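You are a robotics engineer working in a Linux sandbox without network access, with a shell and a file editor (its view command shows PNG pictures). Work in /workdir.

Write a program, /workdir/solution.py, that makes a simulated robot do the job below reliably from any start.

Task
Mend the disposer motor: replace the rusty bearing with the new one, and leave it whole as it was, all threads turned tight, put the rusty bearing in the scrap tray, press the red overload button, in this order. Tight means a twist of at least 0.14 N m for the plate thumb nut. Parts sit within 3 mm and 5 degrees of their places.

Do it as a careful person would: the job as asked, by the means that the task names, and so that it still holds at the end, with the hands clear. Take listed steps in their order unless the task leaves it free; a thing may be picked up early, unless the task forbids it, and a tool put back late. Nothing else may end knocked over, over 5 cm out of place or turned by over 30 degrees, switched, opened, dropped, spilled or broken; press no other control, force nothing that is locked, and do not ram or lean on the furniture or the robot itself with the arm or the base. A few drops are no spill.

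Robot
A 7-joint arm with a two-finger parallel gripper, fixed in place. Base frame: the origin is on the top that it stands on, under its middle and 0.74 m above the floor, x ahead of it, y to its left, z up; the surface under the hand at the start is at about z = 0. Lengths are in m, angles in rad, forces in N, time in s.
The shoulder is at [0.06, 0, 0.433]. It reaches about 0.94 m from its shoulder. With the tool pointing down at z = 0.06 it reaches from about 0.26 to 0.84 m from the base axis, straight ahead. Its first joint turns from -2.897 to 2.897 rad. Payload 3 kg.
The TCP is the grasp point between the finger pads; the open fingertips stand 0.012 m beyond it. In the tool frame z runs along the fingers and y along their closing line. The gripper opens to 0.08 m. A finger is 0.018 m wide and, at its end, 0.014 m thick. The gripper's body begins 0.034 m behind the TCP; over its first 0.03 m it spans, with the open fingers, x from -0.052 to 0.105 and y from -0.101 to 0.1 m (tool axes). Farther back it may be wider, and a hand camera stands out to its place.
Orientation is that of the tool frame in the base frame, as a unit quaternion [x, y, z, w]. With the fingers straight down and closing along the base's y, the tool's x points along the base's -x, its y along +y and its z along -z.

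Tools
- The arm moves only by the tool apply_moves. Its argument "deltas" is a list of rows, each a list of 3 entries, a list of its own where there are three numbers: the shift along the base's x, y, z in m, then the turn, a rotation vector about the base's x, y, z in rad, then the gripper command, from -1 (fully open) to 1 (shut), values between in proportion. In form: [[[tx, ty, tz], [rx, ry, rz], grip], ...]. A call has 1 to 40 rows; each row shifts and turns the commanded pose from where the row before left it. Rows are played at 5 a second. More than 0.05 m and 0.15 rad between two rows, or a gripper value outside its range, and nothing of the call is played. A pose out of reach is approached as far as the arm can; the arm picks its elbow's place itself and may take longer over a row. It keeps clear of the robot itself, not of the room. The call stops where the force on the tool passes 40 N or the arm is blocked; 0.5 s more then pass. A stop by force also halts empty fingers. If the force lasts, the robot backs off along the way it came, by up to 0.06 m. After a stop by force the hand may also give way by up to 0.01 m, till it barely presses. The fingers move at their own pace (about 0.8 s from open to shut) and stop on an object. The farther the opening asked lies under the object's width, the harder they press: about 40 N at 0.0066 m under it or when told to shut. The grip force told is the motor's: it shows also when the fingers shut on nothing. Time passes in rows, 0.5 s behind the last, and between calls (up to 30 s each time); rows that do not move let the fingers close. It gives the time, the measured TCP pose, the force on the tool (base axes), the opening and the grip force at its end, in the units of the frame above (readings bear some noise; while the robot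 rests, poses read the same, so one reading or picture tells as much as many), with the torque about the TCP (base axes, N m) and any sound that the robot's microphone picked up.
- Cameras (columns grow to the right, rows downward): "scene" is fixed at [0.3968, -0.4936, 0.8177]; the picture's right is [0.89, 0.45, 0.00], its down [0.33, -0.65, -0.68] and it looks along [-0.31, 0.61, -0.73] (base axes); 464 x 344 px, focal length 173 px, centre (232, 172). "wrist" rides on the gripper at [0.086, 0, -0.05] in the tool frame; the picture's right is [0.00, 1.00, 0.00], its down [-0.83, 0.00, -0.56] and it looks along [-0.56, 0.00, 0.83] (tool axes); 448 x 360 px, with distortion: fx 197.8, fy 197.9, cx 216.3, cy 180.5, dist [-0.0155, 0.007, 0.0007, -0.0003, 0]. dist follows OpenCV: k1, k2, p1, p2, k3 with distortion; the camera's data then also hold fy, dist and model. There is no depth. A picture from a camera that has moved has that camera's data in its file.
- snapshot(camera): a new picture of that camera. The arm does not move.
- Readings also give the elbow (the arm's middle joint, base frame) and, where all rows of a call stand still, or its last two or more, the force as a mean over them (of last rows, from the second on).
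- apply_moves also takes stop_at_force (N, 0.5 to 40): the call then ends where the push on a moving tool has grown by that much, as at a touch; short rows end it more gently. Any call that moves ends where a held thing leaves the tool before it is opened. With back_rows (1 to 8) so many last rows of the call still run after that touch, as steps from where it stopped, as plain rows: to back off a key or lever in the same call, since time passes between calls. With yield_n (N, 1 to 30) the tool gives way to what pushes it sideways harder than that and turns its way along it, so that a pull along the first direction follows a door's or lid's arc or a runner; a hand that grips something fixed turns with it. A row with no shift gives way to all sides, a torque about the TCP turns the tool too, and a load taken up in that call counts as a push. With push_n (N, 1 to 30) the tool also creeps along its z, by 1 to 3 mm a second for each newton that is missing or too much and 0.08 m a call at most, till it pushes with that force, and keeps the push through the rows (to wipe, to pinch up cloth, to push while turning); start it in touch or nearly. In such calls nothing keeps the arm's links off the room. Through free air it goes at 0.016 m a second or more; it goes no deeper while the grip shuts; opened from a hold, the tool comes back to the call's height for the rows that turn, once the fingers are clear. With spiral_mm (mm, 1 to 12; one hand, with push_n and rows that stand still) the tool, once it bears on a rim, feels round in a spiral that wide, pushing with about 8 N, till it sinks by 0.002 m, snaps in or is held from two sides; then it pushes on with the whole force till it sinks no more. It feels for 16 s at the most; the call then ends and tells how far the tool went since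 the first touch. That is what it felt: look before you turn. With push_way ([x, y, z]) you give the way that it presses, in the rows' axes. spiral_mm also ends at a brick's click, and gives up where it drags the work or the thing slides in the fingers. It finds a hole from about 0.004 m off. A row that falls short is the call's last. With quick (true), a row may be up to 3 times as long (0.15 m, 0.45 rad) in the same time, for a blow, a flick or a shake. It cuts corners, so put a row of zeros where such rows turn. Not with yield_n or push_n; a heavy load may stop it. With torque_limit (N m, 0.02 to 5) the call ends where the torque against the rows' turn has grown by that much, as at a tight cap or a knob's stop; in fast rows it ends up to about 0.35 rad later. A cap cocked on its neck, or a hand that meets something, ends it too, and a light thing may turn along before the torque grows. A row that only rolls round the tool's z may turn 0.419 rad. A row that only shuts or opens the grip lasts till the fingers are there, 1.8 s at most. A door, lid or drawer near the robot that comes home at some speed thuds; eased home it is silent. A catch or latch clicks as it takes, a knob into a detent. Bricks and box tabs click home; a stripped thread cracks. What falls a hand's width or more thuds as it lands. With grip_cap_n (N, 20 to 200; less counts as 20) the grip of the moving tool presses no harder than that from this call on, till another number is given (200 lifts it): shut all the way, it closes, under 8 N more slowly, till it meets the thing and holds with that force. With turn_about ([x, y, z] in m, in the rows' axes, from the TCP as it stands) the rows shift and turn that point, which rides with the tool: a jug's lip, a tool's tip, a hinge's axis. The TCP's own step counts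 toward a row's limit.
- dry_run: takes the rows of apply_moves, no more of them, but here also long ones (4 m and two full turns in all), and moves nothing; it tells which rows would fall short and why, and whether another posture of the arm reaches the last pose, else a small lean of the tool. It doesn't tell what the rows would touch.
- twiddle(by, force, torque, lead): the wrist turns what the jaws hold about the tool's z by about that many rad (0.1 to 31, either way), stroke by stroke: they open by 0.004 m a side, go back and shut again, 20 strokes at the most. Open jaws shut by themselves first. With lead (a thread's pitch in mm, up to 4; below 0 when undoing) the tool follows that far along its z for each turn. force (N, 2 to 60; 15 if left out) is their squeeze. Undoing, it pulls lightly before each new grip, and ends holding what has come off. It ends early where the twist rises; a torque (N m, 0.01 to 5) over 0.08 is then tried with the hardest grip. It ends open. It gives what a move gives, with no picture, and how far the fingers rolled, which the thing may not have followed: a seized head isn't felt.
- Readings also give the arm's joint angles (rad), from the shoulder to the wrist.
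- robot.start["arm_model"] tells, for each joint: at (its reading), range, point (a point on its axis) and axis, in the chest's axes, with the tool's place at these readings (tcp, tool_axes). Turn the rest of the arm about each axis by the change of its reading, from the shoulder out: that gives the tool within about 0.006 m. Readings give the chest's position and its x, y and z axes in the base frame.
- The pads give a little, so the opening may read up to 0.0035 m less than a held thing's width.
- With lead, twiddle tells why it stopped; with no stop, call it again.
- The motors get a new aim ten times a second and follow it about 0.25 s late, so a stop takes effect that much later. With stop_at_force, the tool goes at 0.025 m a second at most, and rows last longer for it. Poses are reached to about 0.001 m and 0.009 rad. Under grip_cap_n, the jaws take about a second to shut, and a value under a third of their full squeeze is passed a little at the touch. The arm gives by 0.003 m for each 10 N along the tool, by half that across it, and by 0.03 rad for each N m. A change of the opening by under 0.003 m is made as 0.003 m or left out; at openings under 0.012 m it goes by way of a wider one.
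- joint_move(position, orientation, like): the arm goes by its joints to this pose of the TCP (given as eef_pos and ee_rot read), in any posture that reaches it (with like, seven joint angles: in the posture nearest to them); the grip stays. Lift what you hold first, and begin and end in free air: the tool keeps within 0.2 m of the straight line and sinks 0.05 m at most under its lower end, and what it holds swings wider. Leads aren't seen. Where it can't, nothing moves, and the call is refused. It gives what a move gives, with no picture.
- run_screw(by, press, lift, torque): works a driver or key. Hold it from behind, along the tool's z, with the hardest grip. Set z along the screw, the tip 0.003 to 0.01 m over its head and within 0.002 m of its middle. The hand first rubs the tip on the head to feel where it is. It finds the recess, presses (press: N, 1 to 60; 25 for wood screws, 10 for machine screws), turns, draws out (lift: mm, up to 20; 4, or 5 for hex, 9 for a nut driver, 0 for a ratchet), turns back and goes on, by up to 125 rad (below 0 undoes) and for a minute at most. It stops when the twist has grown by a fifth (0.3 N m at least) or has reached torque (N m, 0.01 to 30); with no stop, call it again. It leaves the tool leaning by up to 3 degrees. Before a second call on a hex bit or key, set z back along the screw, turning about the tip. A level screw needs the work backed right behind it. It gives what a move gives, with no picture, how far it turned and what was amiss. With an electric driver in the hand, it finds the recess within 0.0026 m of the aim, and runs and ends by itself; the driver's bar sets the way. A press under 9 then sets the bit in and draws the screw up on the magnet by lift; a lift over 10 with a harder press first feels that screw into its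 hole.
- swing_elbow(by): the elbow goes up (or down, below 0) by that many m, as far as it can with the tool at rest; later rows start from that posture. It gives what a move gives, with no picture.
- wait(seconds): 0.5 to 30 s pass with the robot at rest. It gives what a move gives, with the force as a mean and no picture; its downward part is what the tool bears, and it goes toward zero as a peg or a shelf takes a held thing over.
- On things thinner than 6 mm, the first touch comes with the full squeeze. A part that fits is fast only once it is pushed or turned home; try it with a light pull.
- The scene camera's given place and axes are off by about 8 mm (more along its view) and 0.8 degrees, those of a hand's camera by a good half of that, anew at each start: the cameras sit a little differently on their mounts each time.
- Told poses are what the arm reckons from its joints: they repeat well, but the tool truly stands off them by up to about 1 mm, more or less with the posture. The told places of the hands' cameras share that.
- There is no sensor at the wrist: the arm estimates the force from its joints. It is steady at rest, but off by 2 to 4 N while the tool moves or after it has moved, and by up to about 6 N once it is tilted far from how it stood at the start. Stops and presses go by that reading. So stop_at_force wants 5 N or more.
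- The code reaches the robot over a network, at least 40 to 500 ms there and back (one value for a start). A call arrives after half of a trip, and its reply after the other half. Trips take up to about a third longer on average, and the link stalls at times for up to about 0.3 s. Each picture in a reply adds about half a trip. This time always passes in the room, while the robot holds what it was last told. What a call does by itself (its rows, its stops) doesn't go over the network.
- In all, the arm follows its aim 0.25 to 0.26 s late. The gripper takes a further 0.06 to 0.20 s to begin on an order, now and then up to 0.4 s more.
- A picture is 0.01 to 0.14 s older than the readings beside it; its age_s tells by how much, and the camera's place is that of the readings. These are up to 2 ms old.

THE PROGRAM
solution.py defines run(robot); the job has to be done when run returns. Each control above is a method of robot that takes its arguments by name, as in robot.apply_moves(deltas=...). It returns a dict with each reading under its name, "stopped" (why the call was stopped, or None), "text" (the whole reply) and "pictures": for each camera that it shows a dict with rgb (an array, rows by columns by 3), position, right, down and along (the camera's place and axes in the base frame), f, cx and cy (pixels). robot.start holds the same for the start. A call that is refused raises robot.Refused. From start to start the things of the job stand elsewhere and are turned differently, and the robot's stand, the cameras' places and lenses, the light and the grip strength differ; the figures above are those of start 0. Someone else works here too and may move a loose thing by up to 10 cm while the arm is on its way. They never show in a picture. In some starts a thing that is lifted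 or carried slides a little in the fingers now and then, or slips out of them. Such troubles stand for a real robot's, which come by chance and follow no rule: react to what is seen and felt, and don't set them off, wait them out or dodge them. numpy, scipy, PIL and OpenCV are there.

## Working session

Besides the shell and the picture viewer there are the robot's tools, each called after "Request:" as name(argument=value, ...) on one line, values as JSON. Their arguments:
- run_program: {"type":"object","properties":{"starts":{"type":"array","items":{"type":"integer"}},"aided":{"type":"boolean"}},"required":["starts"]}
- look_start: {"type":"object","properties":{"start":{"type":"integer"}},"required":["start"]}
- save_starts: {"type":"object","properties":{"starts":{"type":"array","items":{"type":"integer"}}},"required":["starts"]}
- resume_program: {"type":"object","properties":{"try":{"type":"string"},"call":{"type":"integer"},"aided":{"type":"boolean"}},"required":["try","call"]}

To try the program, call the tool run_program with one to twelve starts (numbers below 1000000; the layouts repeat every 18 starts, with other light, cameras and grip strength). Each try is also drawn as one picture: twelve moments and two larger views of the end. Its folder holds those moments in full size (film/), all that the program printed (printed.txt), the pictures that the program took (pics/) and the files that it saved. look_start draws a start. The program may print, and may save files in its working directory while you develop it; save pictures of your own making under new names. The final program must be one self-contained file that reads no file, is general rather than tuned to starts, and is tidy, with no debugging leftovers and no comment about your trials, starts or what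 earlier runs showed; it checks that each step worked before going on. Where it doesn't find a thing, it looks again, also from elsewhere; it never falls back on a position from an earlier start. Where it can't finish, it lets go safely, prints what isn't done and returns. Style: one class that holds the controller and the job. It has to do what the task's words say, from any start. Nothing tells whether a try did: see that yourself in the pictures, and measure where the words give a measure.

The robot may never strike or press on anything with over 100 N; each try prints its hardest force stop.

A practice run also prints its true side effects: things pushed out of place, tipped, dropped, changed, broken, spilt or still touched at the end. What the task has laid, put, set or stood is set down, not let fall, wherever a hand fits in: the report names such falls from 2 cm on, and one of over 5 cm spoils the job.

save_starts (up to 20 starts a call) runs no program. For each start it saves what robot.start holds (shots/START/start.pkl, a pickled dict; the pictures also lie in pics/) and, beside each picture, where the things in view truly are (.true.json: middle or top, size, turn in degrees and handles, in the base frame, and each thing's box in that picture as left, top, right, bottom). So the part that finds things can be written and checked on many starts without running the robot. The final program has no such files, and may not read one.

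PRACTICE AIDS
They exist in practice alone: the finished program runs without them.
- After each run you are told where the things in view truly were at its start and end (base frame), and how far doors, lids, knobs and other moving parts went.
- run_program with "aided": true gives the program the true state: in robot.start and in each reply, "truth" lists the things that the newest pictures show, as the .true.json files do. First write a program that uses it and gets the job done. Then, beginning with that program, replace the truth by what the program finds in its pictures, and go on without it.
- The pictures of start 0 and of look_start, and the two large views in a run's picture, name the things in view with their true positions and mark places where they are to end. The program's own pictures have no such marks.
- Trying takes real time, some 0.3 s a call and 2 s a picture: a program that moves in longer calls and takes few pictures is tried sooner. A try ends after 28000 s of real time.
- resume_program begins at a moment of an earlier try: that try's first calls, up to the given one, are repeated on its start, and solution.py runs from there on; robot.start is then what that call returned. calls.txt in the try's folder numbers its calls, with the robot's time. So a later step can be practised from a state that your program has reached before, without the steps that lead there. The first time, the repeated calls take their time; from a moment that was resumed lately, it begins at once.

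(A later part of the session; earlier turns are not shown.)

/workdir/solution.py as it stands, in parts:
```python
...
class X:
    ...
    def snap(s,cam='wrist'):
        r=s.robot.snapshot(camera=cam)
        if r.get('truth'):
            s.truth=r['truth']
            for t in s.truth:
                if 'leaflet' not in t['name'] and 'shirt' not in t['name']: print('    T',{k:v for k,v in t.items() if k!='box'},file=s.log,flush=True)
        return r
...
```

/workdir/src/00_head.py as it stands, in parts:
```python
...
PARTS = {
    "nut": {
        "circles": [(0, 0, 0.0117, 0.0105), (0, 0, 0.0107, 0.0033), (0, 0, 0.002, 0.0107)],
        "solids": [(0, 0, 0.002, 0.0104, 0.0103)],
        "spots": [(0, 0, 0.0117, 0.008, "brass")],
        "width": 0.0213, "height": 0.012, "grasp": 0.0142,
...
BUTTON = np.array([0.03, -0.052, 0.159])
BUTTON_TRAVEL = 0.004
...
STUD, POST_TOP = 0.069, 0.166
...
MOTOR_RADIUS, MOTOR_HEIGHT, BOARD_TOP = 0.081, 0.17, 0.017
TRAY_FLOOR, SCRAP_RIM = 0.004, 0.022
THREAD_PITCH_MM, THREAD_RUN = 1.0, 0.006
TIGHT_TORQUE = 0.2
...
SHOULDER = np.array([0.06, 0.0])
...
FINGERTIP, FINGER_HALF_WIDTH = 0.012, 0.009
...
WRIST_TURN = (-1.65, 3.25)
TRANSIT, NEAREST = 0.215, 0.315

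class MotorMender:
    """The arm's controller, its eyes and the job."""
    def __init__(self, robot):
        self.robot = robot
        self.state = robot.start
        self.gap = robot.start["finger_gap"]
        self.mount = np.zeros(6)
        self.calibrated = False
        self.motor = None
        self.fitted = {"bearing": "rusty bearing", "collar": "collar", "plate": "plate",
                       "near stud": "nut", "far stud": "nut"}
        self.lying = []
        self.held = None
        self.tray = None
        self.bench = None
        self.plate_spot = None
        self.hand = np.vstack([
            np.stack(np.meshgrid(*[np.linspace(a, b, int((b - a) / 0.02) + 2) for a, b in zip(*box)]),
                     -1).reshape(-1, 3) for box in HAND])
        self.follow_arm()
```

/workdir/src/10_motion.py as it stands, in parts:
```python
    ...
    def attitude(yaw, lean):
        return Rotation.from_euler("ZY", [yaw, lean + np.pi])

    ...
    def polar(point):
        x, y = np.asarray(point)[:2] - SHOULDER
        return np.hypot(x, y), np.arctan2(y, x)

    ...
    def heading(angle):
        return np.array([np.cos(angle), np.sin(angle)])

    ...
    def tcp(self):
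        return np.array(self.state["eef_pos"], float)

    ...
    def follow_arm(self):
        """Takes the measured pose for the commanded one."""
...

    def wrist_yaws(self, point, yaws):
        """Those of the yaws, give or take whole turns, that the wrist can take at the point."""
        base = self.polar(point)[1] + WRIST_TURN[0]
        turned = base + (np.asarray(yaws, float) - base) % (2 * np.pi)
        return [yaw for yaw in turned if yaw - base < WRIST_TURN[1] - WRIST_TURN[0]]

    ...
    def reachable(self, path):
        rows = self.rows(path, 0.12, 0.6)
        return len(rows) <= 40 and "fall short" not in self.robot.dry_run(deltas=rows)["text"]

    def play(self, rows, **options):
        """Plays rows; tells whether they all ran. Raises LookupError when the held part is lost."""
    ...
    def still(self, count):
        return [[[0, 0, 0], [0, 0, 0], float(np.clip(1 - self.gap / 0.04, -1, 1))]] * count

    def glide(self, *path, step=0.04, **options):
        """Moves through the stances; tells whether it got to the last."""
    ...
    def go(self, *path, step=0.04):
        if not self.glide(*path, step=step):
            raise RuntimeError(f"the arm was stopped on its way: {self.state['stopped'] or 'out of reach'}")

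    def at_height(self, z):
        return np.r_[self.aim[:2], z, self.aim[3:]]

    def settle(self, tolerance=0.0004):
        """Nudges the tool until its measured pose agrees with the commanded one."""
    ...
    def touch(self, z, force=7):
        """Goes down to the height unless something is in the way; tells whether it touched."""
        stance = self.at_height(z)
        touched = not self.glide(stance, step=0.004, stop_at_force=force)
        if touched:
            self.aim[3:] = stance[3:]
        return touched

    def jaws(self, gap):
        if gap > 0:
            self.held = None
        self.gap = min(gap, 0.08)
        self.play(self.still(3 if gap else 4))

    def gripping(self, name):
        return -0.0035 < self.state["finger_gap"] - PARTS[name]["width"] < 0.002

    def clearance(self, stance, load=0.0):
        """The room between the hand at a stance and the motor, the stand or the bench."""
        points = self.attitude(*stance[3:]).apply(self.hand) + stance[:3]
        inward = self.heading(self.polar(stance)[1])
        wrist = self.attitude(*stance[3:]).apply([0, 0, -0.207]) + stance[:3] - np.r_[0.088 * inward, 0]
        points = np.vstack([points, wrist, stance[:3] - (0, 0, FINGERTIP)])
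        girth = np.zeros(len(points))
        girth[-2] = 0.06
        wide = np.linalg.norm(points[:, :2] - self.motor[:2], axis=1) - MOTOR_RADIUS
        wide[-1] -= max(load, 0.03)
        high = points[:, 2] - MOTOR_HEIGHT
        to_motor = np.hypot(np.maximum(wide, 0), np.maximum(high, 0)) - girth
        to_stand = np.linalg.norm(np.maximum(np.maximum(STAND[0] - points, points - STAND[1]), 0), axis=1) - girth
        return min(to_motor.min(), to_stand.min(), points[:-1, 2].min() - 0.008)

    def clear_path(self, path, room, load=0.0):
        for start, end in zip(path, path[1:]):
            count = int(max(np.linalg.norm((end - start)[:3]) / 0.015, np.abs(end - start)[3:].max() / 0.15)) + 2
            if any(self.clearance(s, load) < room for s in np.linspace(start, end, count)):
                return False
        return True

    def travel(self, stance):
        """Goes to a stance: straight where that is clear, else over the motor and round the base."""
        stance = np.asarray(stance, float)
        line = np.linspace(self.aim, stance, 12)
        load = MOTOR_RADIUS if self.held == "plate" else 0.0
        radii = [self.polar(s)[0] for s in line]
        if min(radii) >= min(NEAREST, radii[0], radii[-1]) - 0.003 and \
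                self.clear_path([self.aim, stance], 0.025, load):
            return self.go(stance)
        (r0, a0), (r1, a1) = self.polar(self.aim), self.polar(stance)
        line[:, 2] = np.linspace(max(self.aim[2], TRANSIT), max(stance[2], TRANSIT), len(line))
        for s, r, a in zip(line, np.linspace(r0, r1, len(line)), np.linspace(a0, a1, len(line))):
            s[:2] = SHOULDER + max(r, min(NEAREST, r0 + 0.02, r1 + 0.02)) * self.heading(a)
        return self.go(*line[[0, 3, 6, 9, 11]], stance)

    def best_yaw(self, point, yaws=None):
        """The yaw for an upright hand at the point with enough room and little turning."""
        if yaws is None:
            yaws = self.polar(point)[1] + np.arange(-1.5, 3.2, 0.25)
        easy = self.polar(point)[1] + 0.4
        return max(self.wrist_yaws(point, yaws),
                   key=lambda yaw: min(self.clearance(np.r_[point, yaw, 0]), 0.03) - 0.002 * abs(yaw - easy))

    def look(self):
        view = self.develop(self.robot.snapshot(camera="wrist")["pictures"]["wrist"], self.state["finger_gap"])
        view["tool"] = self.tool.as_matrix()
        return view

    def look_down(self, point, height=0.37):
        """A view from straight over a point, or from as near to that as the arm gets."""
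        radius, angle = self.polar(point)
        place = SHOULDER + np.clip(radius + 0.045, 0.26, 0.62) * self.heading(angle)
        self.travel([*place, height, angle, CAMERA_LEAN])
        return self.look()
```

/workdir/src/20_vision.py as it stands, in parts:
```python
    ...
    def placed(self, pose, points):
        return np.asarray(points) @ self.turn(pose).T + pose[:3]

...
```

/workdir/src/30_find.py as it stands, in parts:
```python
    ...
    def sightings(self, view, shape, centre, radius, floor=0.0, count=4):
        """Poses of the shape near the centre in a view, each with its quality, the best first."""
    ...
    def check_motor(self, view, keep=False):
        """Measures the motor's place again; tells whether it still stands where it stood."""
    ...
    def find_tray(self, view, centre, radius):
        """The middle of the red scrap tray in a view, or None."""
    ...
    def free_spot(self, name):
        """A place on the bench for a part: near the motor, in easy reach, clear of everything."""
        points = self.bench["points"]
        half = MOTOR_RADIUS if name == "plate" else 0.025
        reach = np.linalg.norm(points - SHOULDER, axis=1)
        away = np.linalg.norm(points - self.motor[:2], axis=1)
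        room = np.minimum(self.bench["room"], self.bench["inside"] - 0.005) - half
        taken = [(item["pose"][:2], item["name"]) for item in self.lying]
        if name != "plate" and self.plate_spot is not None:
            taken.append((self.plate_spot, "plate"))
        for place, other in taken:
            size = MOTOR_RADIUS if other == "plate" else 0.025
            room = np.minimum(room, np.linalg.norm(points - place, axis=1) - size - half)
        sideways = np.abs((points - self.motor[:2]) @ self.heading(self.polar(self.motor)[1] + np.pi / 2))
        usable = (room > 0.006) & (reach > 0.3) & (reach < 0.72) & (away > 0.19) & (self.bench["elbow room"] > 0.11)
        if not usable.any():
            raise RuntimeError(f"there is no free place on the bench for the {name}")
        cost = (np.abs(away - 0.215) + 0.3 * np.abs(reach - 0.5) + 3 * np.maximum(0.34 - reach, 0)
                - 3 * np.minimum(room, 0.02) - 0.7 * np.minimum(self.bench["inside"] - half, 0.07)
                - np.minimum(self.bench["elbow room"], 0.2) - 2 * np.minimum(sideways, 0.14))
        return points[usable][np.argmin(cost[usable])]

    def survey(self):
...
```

View /workdir/v/bench.png

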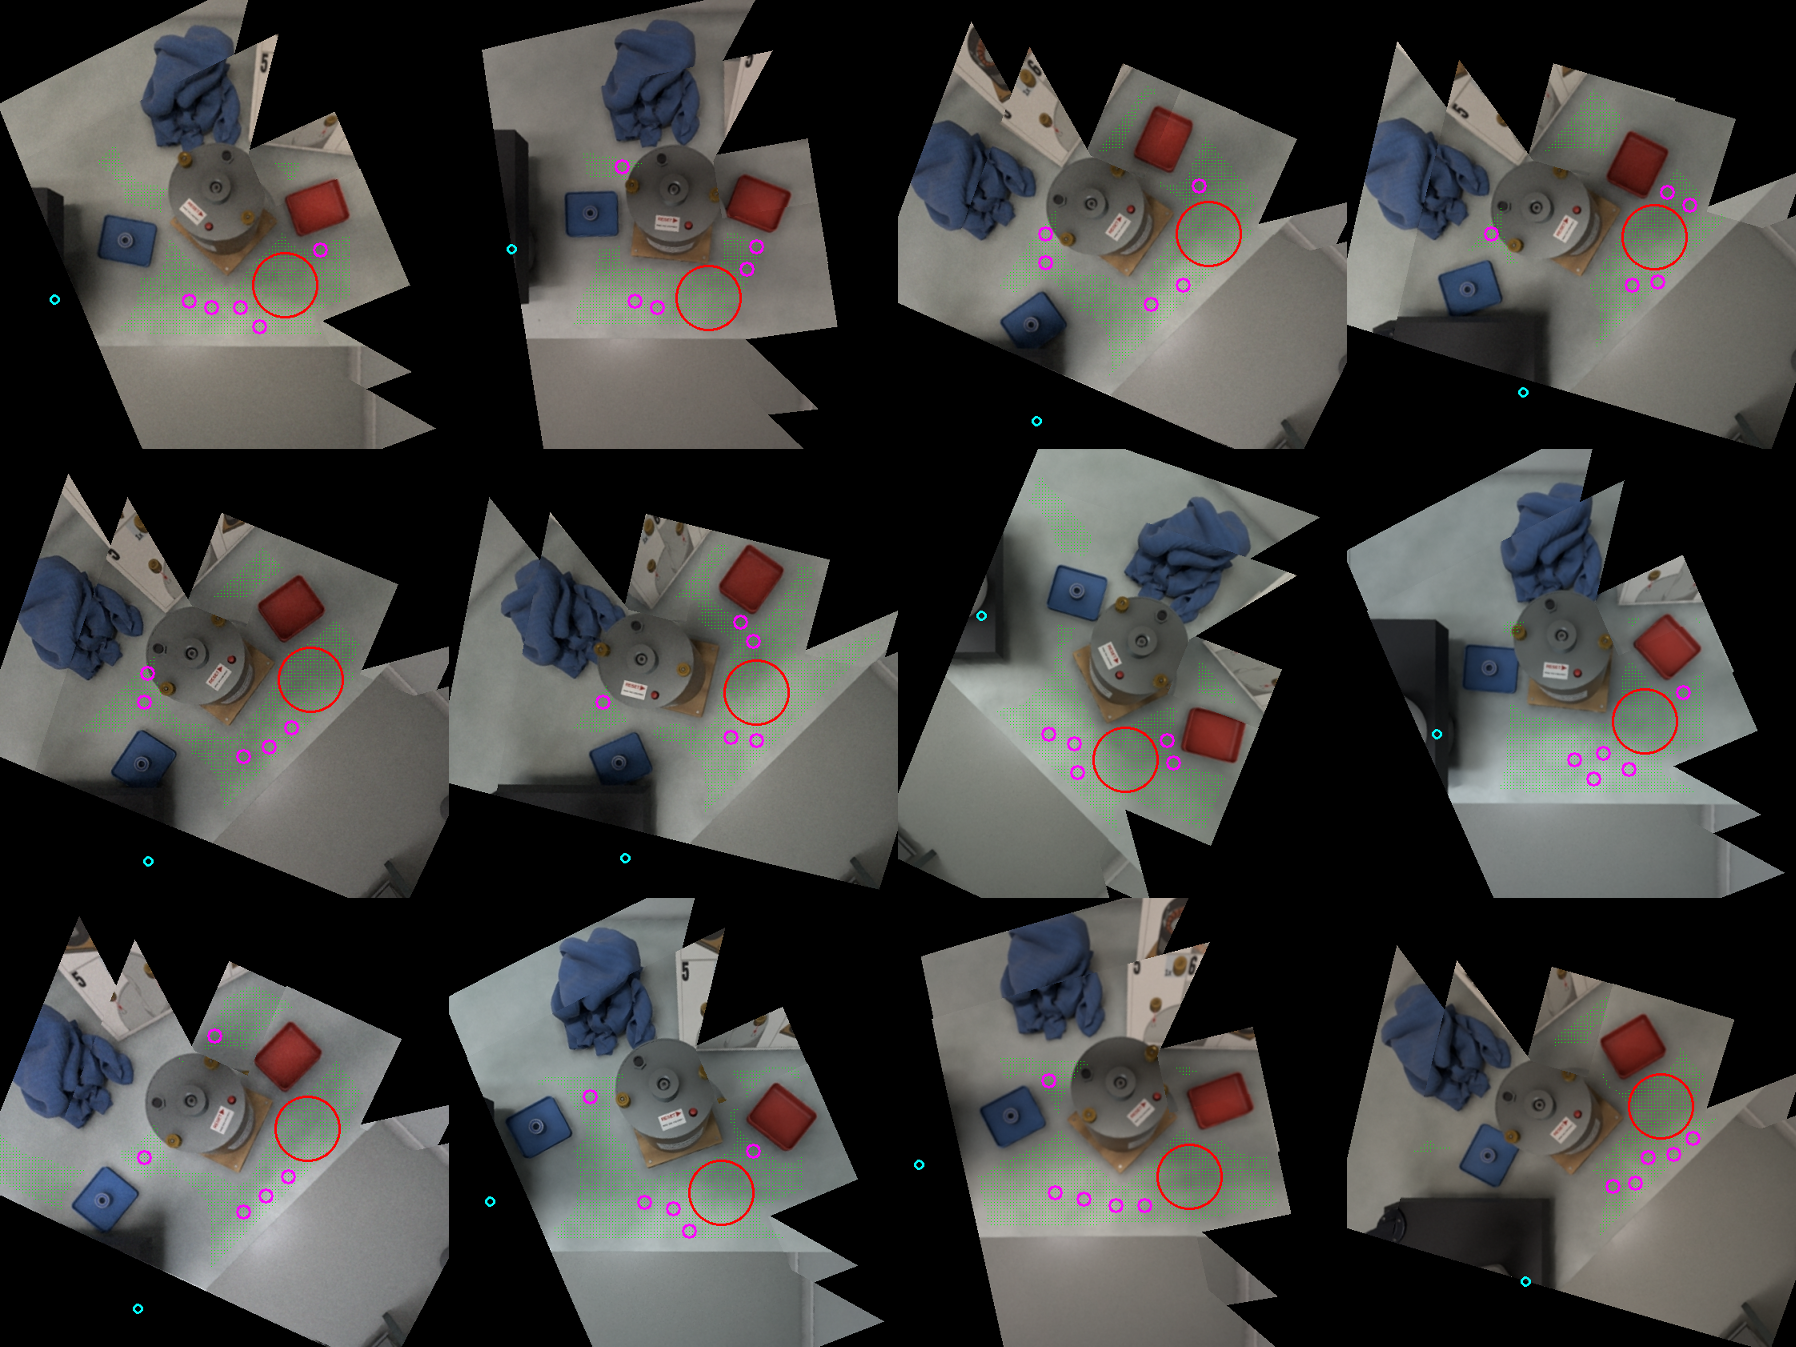

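```bash
cd /workdir && python3 - <<'EOF'
s=open('src/30_find.py').read()
s=s.replace("""        return points[usable][np.argmin(cost[usable])]
""","""        if name != "plate":
            cost += 0.4 * np.linalg.norm(points - self.plate_spot, axis=1)
        return points[usable][np.argmin(cost[usable])]
""").replace('''if name != "plate" and self.plate_spot is not None:''','''if name != "plate":''')
s=s.rstrip('\n')+'\n\n'
open('src/30_find.py','w').write(s)
s=open('src/10_motion.py').read()
a=s.index('    def travel'); b=s.index('    def best_yaw'); c=s.index('    def look(self)')
s=s[:a]+'''    def route(self, stance):
        """The way to a stance: straight where that is clear, else over the motor and round the base."""
        stance = np.asarray(stance, float)
        line = np.linspace(self.aim, stance, 12)
        radii = [self.polar(s)[0] for s in line]
        if min(radii) >= min(NEAREST, radii[0], radii[-1]) - 0.003 and self.clear_path([self.aim, stance], 0.025):
            return [stance]
        (r0, a0), (r1, a1) = self.polar(self.aim), self.polar(stance)
        line[:, 2] = np.linspace(max(self.aim[2], TRANSIT), max(stance[2], TRANSIT), len(line))
        for s, r, a in zip(line, np.linspace(r0, r1, len(line)), np.linspace(a0, a1, len(line))):
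            s[:2] = SHOULDER + r * self.heading(a)
        return [*line[[0, 3, 6, 9, 11]], stance]

    def travel(self, stance):
        self.go(*self.route(stance))

    def roomiest(self, stances, count=3):
        """A few unlike stances that the wrist can take, with enough room and little turning."""
        def merit(stance):
            return min(self.clearance(stance), 0.03) - 0.002 * abs(stance[3] - self.polar(stance)[1] - 0.4)

        chosen = []
        for stance in sorted(stances, key=merit, reverse=True):
            if self.clearance(stance) > MARGIN and all(abs(stance[3] - other[3]) > 0.25 for other in chosen):
                chosen.append(stance)
        return chosen[:count]

    def way_down(self, stances, hover=0.065):
        """The way from the height of travel down to the first of the stances that the arm can get to."""
        for stance in stances:
            radius, angle = self.polar(stance)
            near = stance - np.r_[self.attitude(*stance[3:]).apply([0, 0, hover]), 0, 0]
            for height, swing in ((TRANSIT, 0), (0.16, 0), (0.12, 0), (0.12, -0.5), (0.12, 0.5)):
                over = np.r_[near[:2], max(height, near[2]), near[3:]]
                entry = SHOULDER + max(self.polar(near)[0], NEAREST) * self.heading(angle + swing)
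                way = [np.r_[entry, max(TRANSIT, near[2]), near[3:]], over, near, stance]
                if self.clear_path(way, MARGIN) and self.reachable(self.route(way[0]) + way[1:]):
                    return way
                if radius > NEAREST:
                    break
        raise RuntimeError("the hand finds no way down to the place")

'''+s[c:]
s=s.replace("def clearance(self, stance, load=0.0):","def clearance(self, stance):").replace("wide[-1] -= max(load, 0.03)",'wide[-1] -= MOTOR_RADIUS if self.held == "plate" else 0.03')
s=s.replace("def clear_path(self, path, room, load=0.0):","def clear_path(self, path, room):").replace("self.clearance(s, load)","self.clearance(s)")
s=s.replace('''    def wrist_yaws(self, point, yaws):
        """Those of the yaws, give or take whole turns, that the wrist can take at the point."""
''','''    def wrist_yaws(self, point, yaws=np.arange(0, 6.28, 0.1)):
        """Those of the yaws, give or take whole turns, that the wrist can take at the point."""
''')
s=s.replace("A few unlike stances that the wrist can take, with","A few unlike ones of the stances, with")
open('src/10_motion.py','w').write(s)
s=open('src/00_head.py').read()
s=s.replace("TRANSIT, NEAREST = 0.215, 0.315","TRANSIT, NEAREST, MARGIN = 0.215, 0.315, 0.007").replace("        self.held = None\n","        self.held = None\n        self.hold = None\n")
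open('src/00_head.py','w').write(s)
EOF
cat > src/40_hold.py <<'EOF'
    # ------------------------------------------------------------------ taking up and setting down

    def note_hold(self, name, pose):
        """Remembers how the part at this pose sits in the hand."""
        tool = self.tool.as_matrix()
        self.held, self.hold = name, (tool.T @ (pose[:3] - self.tcp), tool.T @ self.turn(pose))

    def held_pose(self):
        tool = self.tool.as_matrix()
        axes = tool @ self.hold[1]
        tilt = np.cross((0, 0, 1), axes[:, 2])
        tilt *= np.arccos(np.clip(axes[2, 2], -1, 1)) / (np.linalg.norm(tilt) + 1e-9)
        level = Rotation.from_rotvec(-tilt).as_matrix() @ axes
        return np.r_[self.tcp + tool @ self.hold[0], np.arctan2(level[1, 0], level[0, 0]), tilt[:2]]

    def check_hold(self, view):
        """Measures how the part sits in the fingers now; tells whether it could be made out."""
        shape, pose = PARTS[self.held], self.held_pose()
        yaw = 0.03 * shape.get("keyed", False)
        fitted, _, share = self.fit([view], shape, pose, [0.001, 0.001, 0.0002, yaw, 0.005, 0.005], held=True)
        if share < 0.5:
            pose = self.snap(view, shape, pose, (0.008, 0, 0.008), 0.001, held=True)
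            slid, _, better = self.fit([view], shape, pose, [0.002, 0.001, 0.002, 3 * yaw, 0.03, 0.2], held=True)
            if better > share + 0.08:
                fitted, share = slid, better
        if share > 0.35:
            self.note_hold(self.held, fitted)
        return share > 0.35

    def carrying(self, place, yaw):
        """The stance that holds the part level at the place."""
        offset, axes = self.hold
        lean = np.arctan2(axes[0, 2], -axes[2, 2])
        lean *= abs(lean) > 0.04
        return np.r_[place - self.attitude(yaw, lean).apply(offset), yaw, lean]

    def grasping(self, name, pose, yaw, lean=0.0):
        """The stance that takes a part by its sides with the fingertips just over its underside."""
        turn = self.attitude(yaw, lean)
        lowest = turn.apply([-np.sign(lean) * FINGER_HALF_WIDTH, 0, FINGERTIP])
        on_axis = turn.apply([-lean / 0.75 * FINGER_HALF_WIDTH, 0, FINGERTIP])
        return np.r_[pose[:2] - on_axis[:2], pose[2] + PARTS[name]["grasp"] - FINGERTIP - lowest[2], yaw, lean]

    def grasps(self, name, pose):
        """Stances to take a lying part, the upright ones first."""
        if name == "plate":
            turns = np.arange(4) * np.pi / 2
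            turns = [t for t in turns if self.wrist_yaws(self.motor, [self.motor[3] + t])]
            yield from self.roomiest([self.grasping(name, pose, yaw)
                                      for yaw in self.wrist_yaws(pose, pose[3] + np.array(turns))])
            return
        for lean in (0.0, 0.25, -0.25, 0.4, 0.55, -0.4, 0.7):
            yield from self.roomiest([self.grasping(name, pose, yaw, lean) for yaw in self.wrist_yaws(pose)])

    def search(self, item):
        """Looks for a part from above: where it was last seen, then all round the motor."""
        name, last = item["name"], item["pose"].copy()
        angle = self.polar(self.motor)[1]
        places = [last[:2]] + [self.motor[:2] + 0.17 * self.heading(angle + k * np.pi / 2) for k in (3, 2, 0)]
        others = [other["pose"][:2] for other in self.lying if other is not item]
        for place in places:
            view = self.look_down(place, 0.27)
            seen = [s for s in self.sightings(view, PARTS[name], place, 0.25, count=6)
                    if s[0] > 0.45 and all(np.linalg.norm(s[1][:2] - other) > 0.012 for other in others)]
            if seen:
                item["pose"] = seen[0][1]
                return
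        raise RuntimeError(f"the {name} was not found")

    def pick(self, name):
        """Takes up a lying part, and looks for it again where it is not found."""
        item = next(item for item in self.lying if item["name"] == name)
        shape = PARTS[name]
        for _ in range(6):
            self.jaws(shape["width"] + 0.016)
            way = self.way_down(self.grasps(name, item["pose"]), 0.1 if name == "plate" else 0.065)
            self.go(*self.route(way[0]), *way[1:-1])
            view = self.look()
            seen = self.sightings(view, shape, item["pose"], 0.025, item["pose"][2])
            taken = False
            if seen:
                moved = seen[0][1] - item["pose"]
                item["pose"] = seen[0][1]
                turned = (moved[3] + np.pi) % (2 * np.pi) - np.pi
                if np.linalg.norm(moved[:2]) < 0.008 and (name != "plate" or abs(turned) < 0.15):
                    taken = self.close_on(item, view, way[-1][3] + turned * (name == "plate"), way[-1][4])
            self.go(self.aim + way[-2] - way[-1] if self.aim[2] < way[-2][2] - 0.02 else self.aim, *way[-3::-1])
            if taken:
                return
            if not seen:
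                self.search(item)
        raise RuntimeError(f"the {name} could not be taken up")

    def close_on(self, item, view, yaw, lean):
        """Goes down round a part that the view shows, checks its place again and grips it."""
        name, shape = item["name"], PARTS[item["name"]]
        keyed = shape.get("keyed", False)
        floor = min(FLOORS, key=lambda z: abs(z - item["pose"][2]))
        pose = self.fit([view], shape, np.r_[item["pose"][:2], floor, item["pose"][3:]],
                        [0.003, 0.003, 0.001, 0.03 * keyed, 0, 0])[0]
        stance = self.grasping(name, pose, yaw, lean)
        self.go(stance + (0, 0, 0.025, 0, 0))
        views = [view, self.look()]
        pose, _, share = self.fit(views, shape, pose, [0.002, 0.002, 0.002, 0.03 * keyed, 0, 0])
        if share < 0.4:
            return False
        item["pose"] = pose
        stance = self.grasping(name, pose, yaw, lean)
        self.go(stance + (0, 0, 0.02, 0, 0))
        if self.touch(stance[2], 8) and self.tcp[2] > stance[2] + 0.003:
            return False
        self.settle()
        self.jaws(0)
        if not self.gripping(name):
            self.jaws(shape["width"] + 0.016)
            return False
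        self.lying = [other for other in self.lying if other is not item]
        self.note_hold(name, pose)
        self.check_hold(self.look())
        return True

    def set_down(self, place):
        """Sets the held part down at a place; tells whether it found a floor at the place's height."""
        name = self.held
        way = self.way_down(self.roomiest([self.carrying(place, yaw) for yaw in self.wrist_yaws(place)]), 0.04)
        self.go(*self.route(way[0]), *way[1:-1])
        self.check_hold(self.look())
        stance = self.carrying(place, way[-1][3])
        self.go(stance + (0, 0, 0.025, 0, 0))
        down = self.touch(stance[2] - 0.008) and self.held_pose()[2] < place[2] + 0.006
        if down:
            pose = np.r_[self.held_pose()[:2], place[2], self.held_pose()[3], 0, 0]
            self.jaws(PARTS[name]["width"] + 0.016)
            self.lying.append({"name": name, "pose": pose})
        self.go(self.at_height(way[-2][2]), *way[-3::-1])
        return down

    def lay_aside(self):
        """Lays the held part on a free place of the bench."""
        for _ in range(4):
            spot = self.free_spot(self.held)
            if self.held == "plate":
                self.plate_spot = spot
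            if self.set_down(np.r_[spot, 0.0]):
                return
            self.bench["room"] = np.minimum(self.bench["room"], np.linalg.norm(self.bench["points"] - spot, axis=1))
        raise RuntimeError(f"the {self.held} could not be laid down")

EOF
cat > src/50_job.py <<'EOF'
    # ------------------------------------------------------------------ the job

    def seat_yaw(self, seat):
        """The hand's yaw at a seat: square to the plate's boss, or with the fingers clear of the posts."""
        place = self.seat(seat)
        if seat == "plate":
            turns = [self.aim[3] - self.held_pose()[3]] if self.held else [0, np.pi]
        elif "stud" in seat:
            turns = [np.pi * (seat == "near stud"), np.pi / 2, -np.pi / 2]
        else:
            turns = np.arctan2(BUTTON[1], BUTTON[0]) + np.array([0, np.pi])
        yaws = self.wrist_yaws(place, self.motor[3] + np.array(turns))
        return min(yaws, key=lambda yaw: abs(yaw - self.polar(place)[1] - 0.4))

    def go_over(self, seat):
        """Goes over a seat and measures the motor's place from there; returns the view."""
        for _ in range(3):
            self.travel([*self.seat(seat)[:2], TRANSIT, self.seat_yaw(seat), 0])
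            view = self.look()
            if self.check_motor(view):
                return view
        raise RuntimeError("the motor's place could not be measured")

    def seated(self, seat, name):
        """Whether the part is seen on its seat, level and at the right height."""
        view = self.go_over(seat)
        pose = np.r_[self.seat(seat), self.motor[3], 0, 0]
        fitted, _, share = self.fit([view], PARTS[name], pose, [0.0005, 0.0005, 0.002, 0.03 * (seat == "plate"), 0, 0])
        return share > 0.4 and np.linalg.norm(fitted[:3] - pose[:3]) < 0.002

    def twiddle(self, direction):
        """Turns the nut between the fingers until something stops that; returns the reason."""
        options = {"torque": TIGHT_TORQUE} if direction > 0 else {}
        self.held = None
        for _ in range(5):
            self.state = self.robot.twiddle(by=31 * direction, force=15, lead=THREAD_PITCH_MM * direction, **options)
            self.gap = self.state["finger_gap"]
            self.follow_arm()
            if self.state["stopped"]:
                return self.state["stopped"]
        return ""

    def take_off(self, seat):
        """Takes the part off a seat and lays it aside."""
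        if seat in self.fitted:
            name = self.fitted[seat]
            self.jaws(PARTS[name]["width"] + 0.016)
            self.go_over(seat)
            pose = np.r_[self.seat(seat), self.motor[3], 0, 0]
            stance = self.grasping(name, pose, self.seat_yaw(seat))
            self.go(np.r_[stance[:2], POST_TOP + FINGERTIP + 0.01, stance[3:]])
            self.settle()
            if self.touch(stance[2], 8) and self.tcp[2] > stance[2] + 0.003:
                raise RuntimeError(f"the fingers did not get down round the {name}")
            self.settle()
            if name == "nut":
                if "come off" not in self.twiddle(-1):
                    raise RuntimeError("a thumb nut did not come off")
                pose[:3] = self.tcp - (0, 0, PARTS[name]["grasp"])
            self.jaws(0)
            if not self.gripping(name):
                raise RuntimeError(f"the {name} was not gripped")
            self.note_hold(name, pose)
            del self.fitted[seat]
            if not self.glide(self.at_height(POST_TOP + FINGERTIP + 0.012), step=0.005, stop_at_force=20):
                self.fitted[seat] = name
                self.jaws(PARTS[name]["width"] + 0.016)
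                raise RuntimeError(f"the {name} sticks")
            self.go(self.at_height(TRANSIT))
        if self.held:
            self.lay_aside()

    def thread_on(self, seat):
        """Lowers the held part over its post, feeling for it at a catch; returns its height over the seat."""
        def height():
            return self.held_pose()[2] - self.seat(seat)[2]

        depth = THREAD_RUN if self.held == "nut" else 0.0
        force = 6 if self.held == "nut" else 10
        self.touch(self.aim[2] - height() - 0.005, force)
        for _ in range(2):
            if height() < depth + 0.003:
                break
            self.play(self.still(3), push_n=force, spiral_mm=4)
            self.follow_arm()
            if height() > depth + 0.003:
                self.touch(self.aim[2] - height() - 0.005, force)
        return height() - depth

    def put_on(self, seat, name):
        """Fetches a part and seats it; a nut is also turned tight."""
        while self.held != name or abs(self.carrying(self.tcp, 0)[4]) > 0.1:
            if self.held:
                self.lay_aside()
            self.pick(name)
        view = self.go_over(seat)
        self.check_hold(view)
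        self.go(self.carrying(np.r_[self.seat(seat)[:2], POST_TOP + 0.008], self.seat_yaw(seat)))
        view = self.look()
        self.check_motor(view)
        self.check_hold(view)
        self.go(self.carrying(np.r_[self.seat(seat)[:2], POST_TOP + 0.005], self.seat_yaw(seat)))
        self.settle(0.0002)
        if self.thread_on(seat) > 0.003:
            raise RuntimeError(f"the {name} did not go down onto its seat")
        self.fitted[seat] = name
        if name == "nut":
            if "torque asked" not in self.twiddle(1):
                raise RuntimeError("a thumb nut did not get tight")
        self.jaws(PARTS[name]["width"] + 0.016)
        self.go(self.at_height(TRANSIT))
        if not self.seated(seat, name):
            raise RuntimeError(f"the {name} is not seen on its seat")

    def scrap(self):
        """Sets the rusty bearing down in the scrap tray."""
        if not self.held:
            self.pick("rusty bearing")
        outward = self.heading(self.polar(self.motor)[1])
        for place in ([self.tray] if self.tray is not None else []) + [self.motor[:2] + 0.2 * outward]:
            self.tray = self.find_tray(self.look_down(place + 0.06 * outward, 0.33), place, 0.3)
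            if self.tray is not None:
                break
        else:
            raise RuntimeError("the scrap tray was not found")
        if not self.set_down(np.r_[self.tray, TRAY_FLOOR]):
            raise RuntimeError("the scrap tray's floor was not felt")

    def press_button(self):
        """Presses the overload button home with the shut fingertips."""
        self.go_over("plate")
        self.jaws(0)
        button = self.placed(self.motor, BUTTON)
        self.go(np.r_[button[:2], button[2] + FINGERTIP + 0.012, self.aim[3:]])
        self.settle()
        self.touch(button[2] + FINGERTIP - BUTTON_TRAVEL - 0.006, 14)
        depth = button[2] + FINGERTIP - self.tcp[2]
        self.go(self.at_height(TRANSIT))
        if depth < 0.5 * BUTTON_TRAVEL:
            raise RuntimeError("the button did not go down")

    def steps(self):
        yield "find the motor and the trays", self.survey
        for seat in ("near stud", "far stud", "plate", "collar", "bearing"):
            yield f"take off the {self.fitted[seat]}", lambda seat=seat: self.take_off(seat)
        for seat, name in (("bearing", "new bearing"), ("collar", "collar"), ("plate", "plate"),
                           ("near stud", "nut"), ("far stud", "nut")):
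            yield f"fit the {name}", lambda seat=seat, name=name: self.put_on(seat, name)
        yield "put the rusty bearing in the scrap tray", self.scrap
        yield "press the overload button", self.press_button

    def mend(self):
        for label, step in self.steps():
            step()
        self.go(self.at_height(0.33))


def run(robot):
    MotorMender(robot).mend()
EOF
sed -i 's/^TRAY_FLOOR, SCRAP_RIM = 0.004, 0.022/TRAY_FLOOR, SCRAP_RIM = 0.004, 0.022\nFLOORS = (0.0, TRAY_FLOOR, BOARD_TOP, 0.154)/' src/00_head.py
cat > trace.py <<'EOF'


# ---- development tracer
import pickle as _pk, traceback as _tb
_LOG = open("log.txt", "w"); _LOOKS = []; _DEPTH = [0]; _N = [0]; _TRUTH = [None]
def _fmt(v):
    if isinstance(v, dict):
        if "lab" in v: return "view%d" % v.get("n", -1)
        if "circles" in v: return "shape"
        return "{" + ",".join(f"{k}:{_fmt(x)}" for k, x in v.items()) + "}"
    if isinstance(v, np.ndarray): return "[" + " ".join("%.4f" % x for x in v.ravel()[:9]) + "]"
    if isinstance(v, (list, tuple)): return "(" + ",".join(_fmt(x) for x in v[:6]) + ")"
    if isinstance(v, (float, np.floating)): return "%.4g" % v
    return str(v)[:160]
def _say(*a): print(" " * _DEPTH[0] + " ".join(map(str, a)), file=_LOG, flush=True)
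class _Robot:
    def __init__(s, r, m): s._r = r; s._m = m; s.start = r.start; s.Refused = r.Refused
    def __getattr__(s, name):
        def call(**k):
            r = getattr(s._r, name)(**k); _N[0] += 1
            if name == "snapshot":
                M = s._m[0]
                _LOOKS.append(dict(n=_N[0], state={a: b for a, b in M.state.items() if a not in ("pictures", "truth")}, mount=M.mount.copy(), motor=None if M.motor is None else M.motor.copy(), held=M.held, hold=M.hold, fitted=dict(M.fitted), lying=[dict(i) for i in M.lying], truth=r.get("truth")))
                tr = [(t["name"][-14:], t.get("centre")) for t in r.get("truth") or [] if not any(w in t["name"] for w in ("leaflet", "shirt"))]
                _say(f"#{_N[0]} snap", *tr)
            elif name == "dry_run":
                _say(f"#{_N[0]} dry", r["text"][:110].replace("\n", " "))
            else:
                opt = {a: b for a, b in k.items() if a != "deltas"}
                txt = [l for l in r["text"].split("\n") if l.strip() and not l.startswith(("chest", "elbow", "joint", "clock", "eef_pos", "ee_rot", "force:", "torque:", "finger_gap", "gripper_force"))]
                _say(f"#{_N[0]} {name[:5]} t={r['clock']:.0f} n={len(k.get('deltas', []))} {opt or ''} p={_fmt(np.array(r['eef_pos']))} f={np.round(r['force'], 1).tolist()} tz={r['torque'][2]:.2f} gap={r['finger_gap']}", *txt)
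            return r
        return call
def _wrap(name, both):
    f = getattr(MotorMender, name)
    def g(self, *a, **k):
        if both: _say(">", name, *[_fmt(x) for x in a if not hasattr(x, "__next__")])
        _DEPTH[0] += both
        try: r = f(self, *a, **k)
        except Exception as e:
            _say("!!", name, repr(e)); raise
        finally: _DEPTH[0] -= both
        if name == "look": r["n"] = _N[0]
        elif name == "fit":
            if _DEPTH[0] < 50: _say("fit", _fmt(a[0]), "d=", np.round((r[0] - a[2]) * 1000, 1).tolist(), "%.2f" % r[2])
        elif name == "check_hold": _say("< check_hold", r, np.round(self.hold[0] * 1000, 1), np.round(self.hold[1][:2, 2], 3))
        elif r is not None: _say("<", name, _fmt(r))
        return r
    setattr(MotorMender, name, g)
_sight = MotorMender.sightings
def _quiet(self, *a, **k):
    _DEPTH[0] += 50
    try: r = _sight(self, *a, **k)
    finally: _DEPTH[0] -= 50
    _say("sightings", _fmt(a[0]), _fmt(r)); return r
MotorMender.sightings = _quiet
for _n in "survey calibrate take_off put_on pick close_on set_down search thread_on scrap press_button seated recover hunt right_up tighten".split():
    if hasattr(MotorMender, _n): _wrap(_n, 1)
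for _n in "look fit check_hold free_spot find_tray way_down".split(): _wrap(_n, 0)
def run(robot):
    box = []
    M = MotorMender(_Robot(robot, box)); box.append(M)
    try: (globals().get("experiment") or MotorMender.mend)(M)
    except Exception as e:
        _say(_tb.format_exc()); print("EXC", repr(e)[:150])
    _say("mount", _fmt(M.mount))
    _pk.dump(_LOOKS, open("looks.pkl", "wb"))
EOF
cat > build.sh <<'EOF'
#!/bin/bash
# build.sh [dev|final] [extra file]
cd /workdir
if [ "$1" = final ]; then cat src/*.py > solution.py; else cat src/*.py trace.py $2 > solution.py; fi
python3 -m py_compile solution.py && wc -l solution.py
EOF
chmod +x build.sh; mv trace.py tracer.py; sed -i 's/ trace.py/ tracer.py/' build.sh; ./build.sh dev
```

```text
1156 solution.py
```

Request:
run_program(starts=[3,2,10,17], aided=true)

```text
start 3: the program ran to its end; ended at 667 s after 208 calls; force stops 0; side effects: jam plate is still touched; picture: runs/011_start3/film.png
truly, at the start (base frame, m): jammed disposer motor middle [0.48, 0.222, 0.083], turned -4.0 degrees; new bearing middle [0.219, 0.144, 0.01], turned 2.0 degrees; motor end plate middle [0.48, 0.222, 0.16], turned -4.0 degrees; plate thumb nut middle [0.411, 0.226, 0.16], turned -4.0 degrees; plate thumb nut middle [0.549, 0.217, 0.16], turned -4.0 degrees; jam scrap top [0.713, 0.228, 0.004], turned -20.0 degrees; red overload button middle [0.507, 0.168, 0.153], slid to -0.0 (shut 0.0, open 0.004)
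truly, at the end (base frame, m): jammed disposer motor middle [0.48, 0.222, 0.083], turned -4.0 degrees; motor end plate middle [0.515, 0.24, 0.394], turned 28.0 degrees; rusty bearing middle [0.464, -0.041, 0.006], turned -103.0 degrees; jam scrap top [0.713, 0.228, 0.004], turned -20.0 degrees; disposer motor leaflet middle [0.735, 0.458, 0.133], turned -6.0 degrees; scrap tray middle [0.713, 0.228, 0.011], turned -20.0 degrees
truly, parts that move: red overload button slides from 0 (shut) to 4 (open) mm: -0 at the start, -0 to -0 on the way, -0 at the end
EXC RuntimeError('the motor is not where it stood and was not found again')

start 2: the program ran to its end; ended at 282 s after 53 calls; force stops 0; side effects: none; picture: runs/011_start2/film.png
truly, at the start (base frame, m): jammed disposer motor middle [0.272, 0.494, 0.083], turned 55.0 degrees; new bearing middle [0.057, 0.248, 0.01], turned 36.0 degrees; motor end plate middle [0.272, 0.494, 0.16], turned 55.0 degrees; plate thumb nut middle [0.232, 0.438, 0.16], turned 55.0 degrees; plate thumb nut middle [0.312, 0.55, 0.16], turned 55.0 degrees; jam scrap top [0.371, 0.698, 0.004], turned 66.0 degrees
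truly, at the end (base frame, m): jammed disposer motor middle [0.272, 0.494, 0.083], turned 55.0 degrees; new bearing middle [0.057, 0.248, 0.01], turned 36.0 degrees; motor end plate middle [0.272, 0.494, 0.16], turned 55.0 degrees; plate thumb nut middle [0.411, 0.378, 0.006], turned -16.0 degrees; plate thumb nut middle [0.312, 0.55, 0.16], turned 55.0 degrees; jam scrap top [0.371, 0.698, 0.004], turned 66.0 degrees; scrap tray middle [0.371, 0.698, 0.011], turned 66.0 degrees; spare bearing tray middle [0.057, 0.248, 0.006], turned 36.0 degrees
truly, parts that move: red overload button slides from 0 (shut) to 4 (open) mm: -0 at the start, -0 to -0 on the way, -0 at the end
EXC LookupError('the nut slipped out of the fingers')

start 10: the program ran to its end; ended at 429 s after 48 calls; force stops 0; side effects: jam nut1 is still touched; picture: runs/011_start10/film.png
truly, at the start (base frame, m): jammed disposer motor middle [0.399, 0.15, 0.083], turned -6.0 degrees; new bearing middle [0.204, 0.156, 0.01], turned -4.0 degrees; motor end plate middle [0.399, 0.15, 0.16], turned -6.0 degrees; plate thumb nut middle [0.33, 0.157, 0.16], turned -6.0 degrees; plate thumb nut middle [0.467, 0.143, 0.16], turned -6.0 degrees; jam scrap top [0.629, 0.212, 0.004], turned -47.0 degrees; red overload button middle [0.423, 0.095, 0.153], slid to -0.0 (shut 0.0, open 0.004)
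truly, at the end (base frame, m): jammed disposer motor middle [0.399, 0.15, 0.083], turned -6.0 degrees; new bearing middle [0.204, 0.156, 0.01], turned -4.0 degrees; motor end plate middle [0.398, 0.15, 0.16], turned -6.0 degrees; plate thumb nut middle [0.503, -0.011, 0.006], turned -124.0 degrees; plate thumb nut middle [0.467, 0.143, 0.207], turned 159.0 degrees; jam scrap top [0.629, 0.212, 0.004], turned -47.0 degrees; red overload button middle [0.423, 0.095, 0.153], slid to -0.0 (shut 0.0, open 0.004); scrap tray middle [0.629, 0.212, 0.011], turned -47.0 degrees; spare bearing tray middle [0.204, 0.156, 0.006], turned -4.0 degrees; blue work t-shirt middle [0.352, 0.427, 0.04], its own corners (two of the hem, then the upper outer ends) [[0.342, 0.31, 0.002], [0.333, 0.438, 0.002], [0.456, 0.326, 0.002], [0.281, 0.354, 0.001]], the middle of its top edge [0.376, 0.56, 0.005], 13% lying open; disposer motor leaflet middle [0.718, 0.423, 0.133], turned 2.0 degrees
truly, parts that move: red overload button slides from 0 (shut) to 4 (open) mm: -0 at the start, -0 to -0 on the way, -0 at the end
EXC RuntimeError('the hand finds no way down to the place')

start 17: the program ran to its end; ended at 691 s after 210 calls; force stops 0; side effects: jam plate is still touched; picture: runs/011_start17/film.png
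truly, at the start (base frame, m): jammed disposer motor middle [0.52, 0.153, 0.083], turned -31.0 degrees; new bearing middle [0.297, 0.208, 0.01], turned 5.0 degrees; motor end plate middle [0.52, 0.153, 0.16], turned -31.0 degrees; plate thumb nut middle [0.461, 0.188, 0.16], turned -31.0 degrees; plate thumb nut middle [0.579, 0.117, 0.16], turned -31.0 degrees; jam scrap top [0.745, 0.098, 0.004], turned 4.0 degrees; red overload button middle [0.519, 0.093, 0.153], slid to -0.0 (shut 0.0, open 0.004)
truly, at the end (base frame, m): jammed disposer motor middle [0.52, 0.153, 0.083], turned -31.0 degrees; motor end plate middle [0.559, 0.166, 0.393], turned 18.0 degrees; rusty bearing middle [0.64, -0.095, 0.006], turned -109.0 degrees; jam scrap top [0.745, 0.098, 0.004], turned 4.0 degrees; scrap tray middle [0.745, 0.098, 0.011], turned 4.0 degrees
truly, parts that move: red overload button slides from 0 (shut) to 4 (open) mm: -0 at the start, -0 to -0 on the way, -0 at the end
EXC RuntimeError('the motor is not where it stood and was not found again')
```

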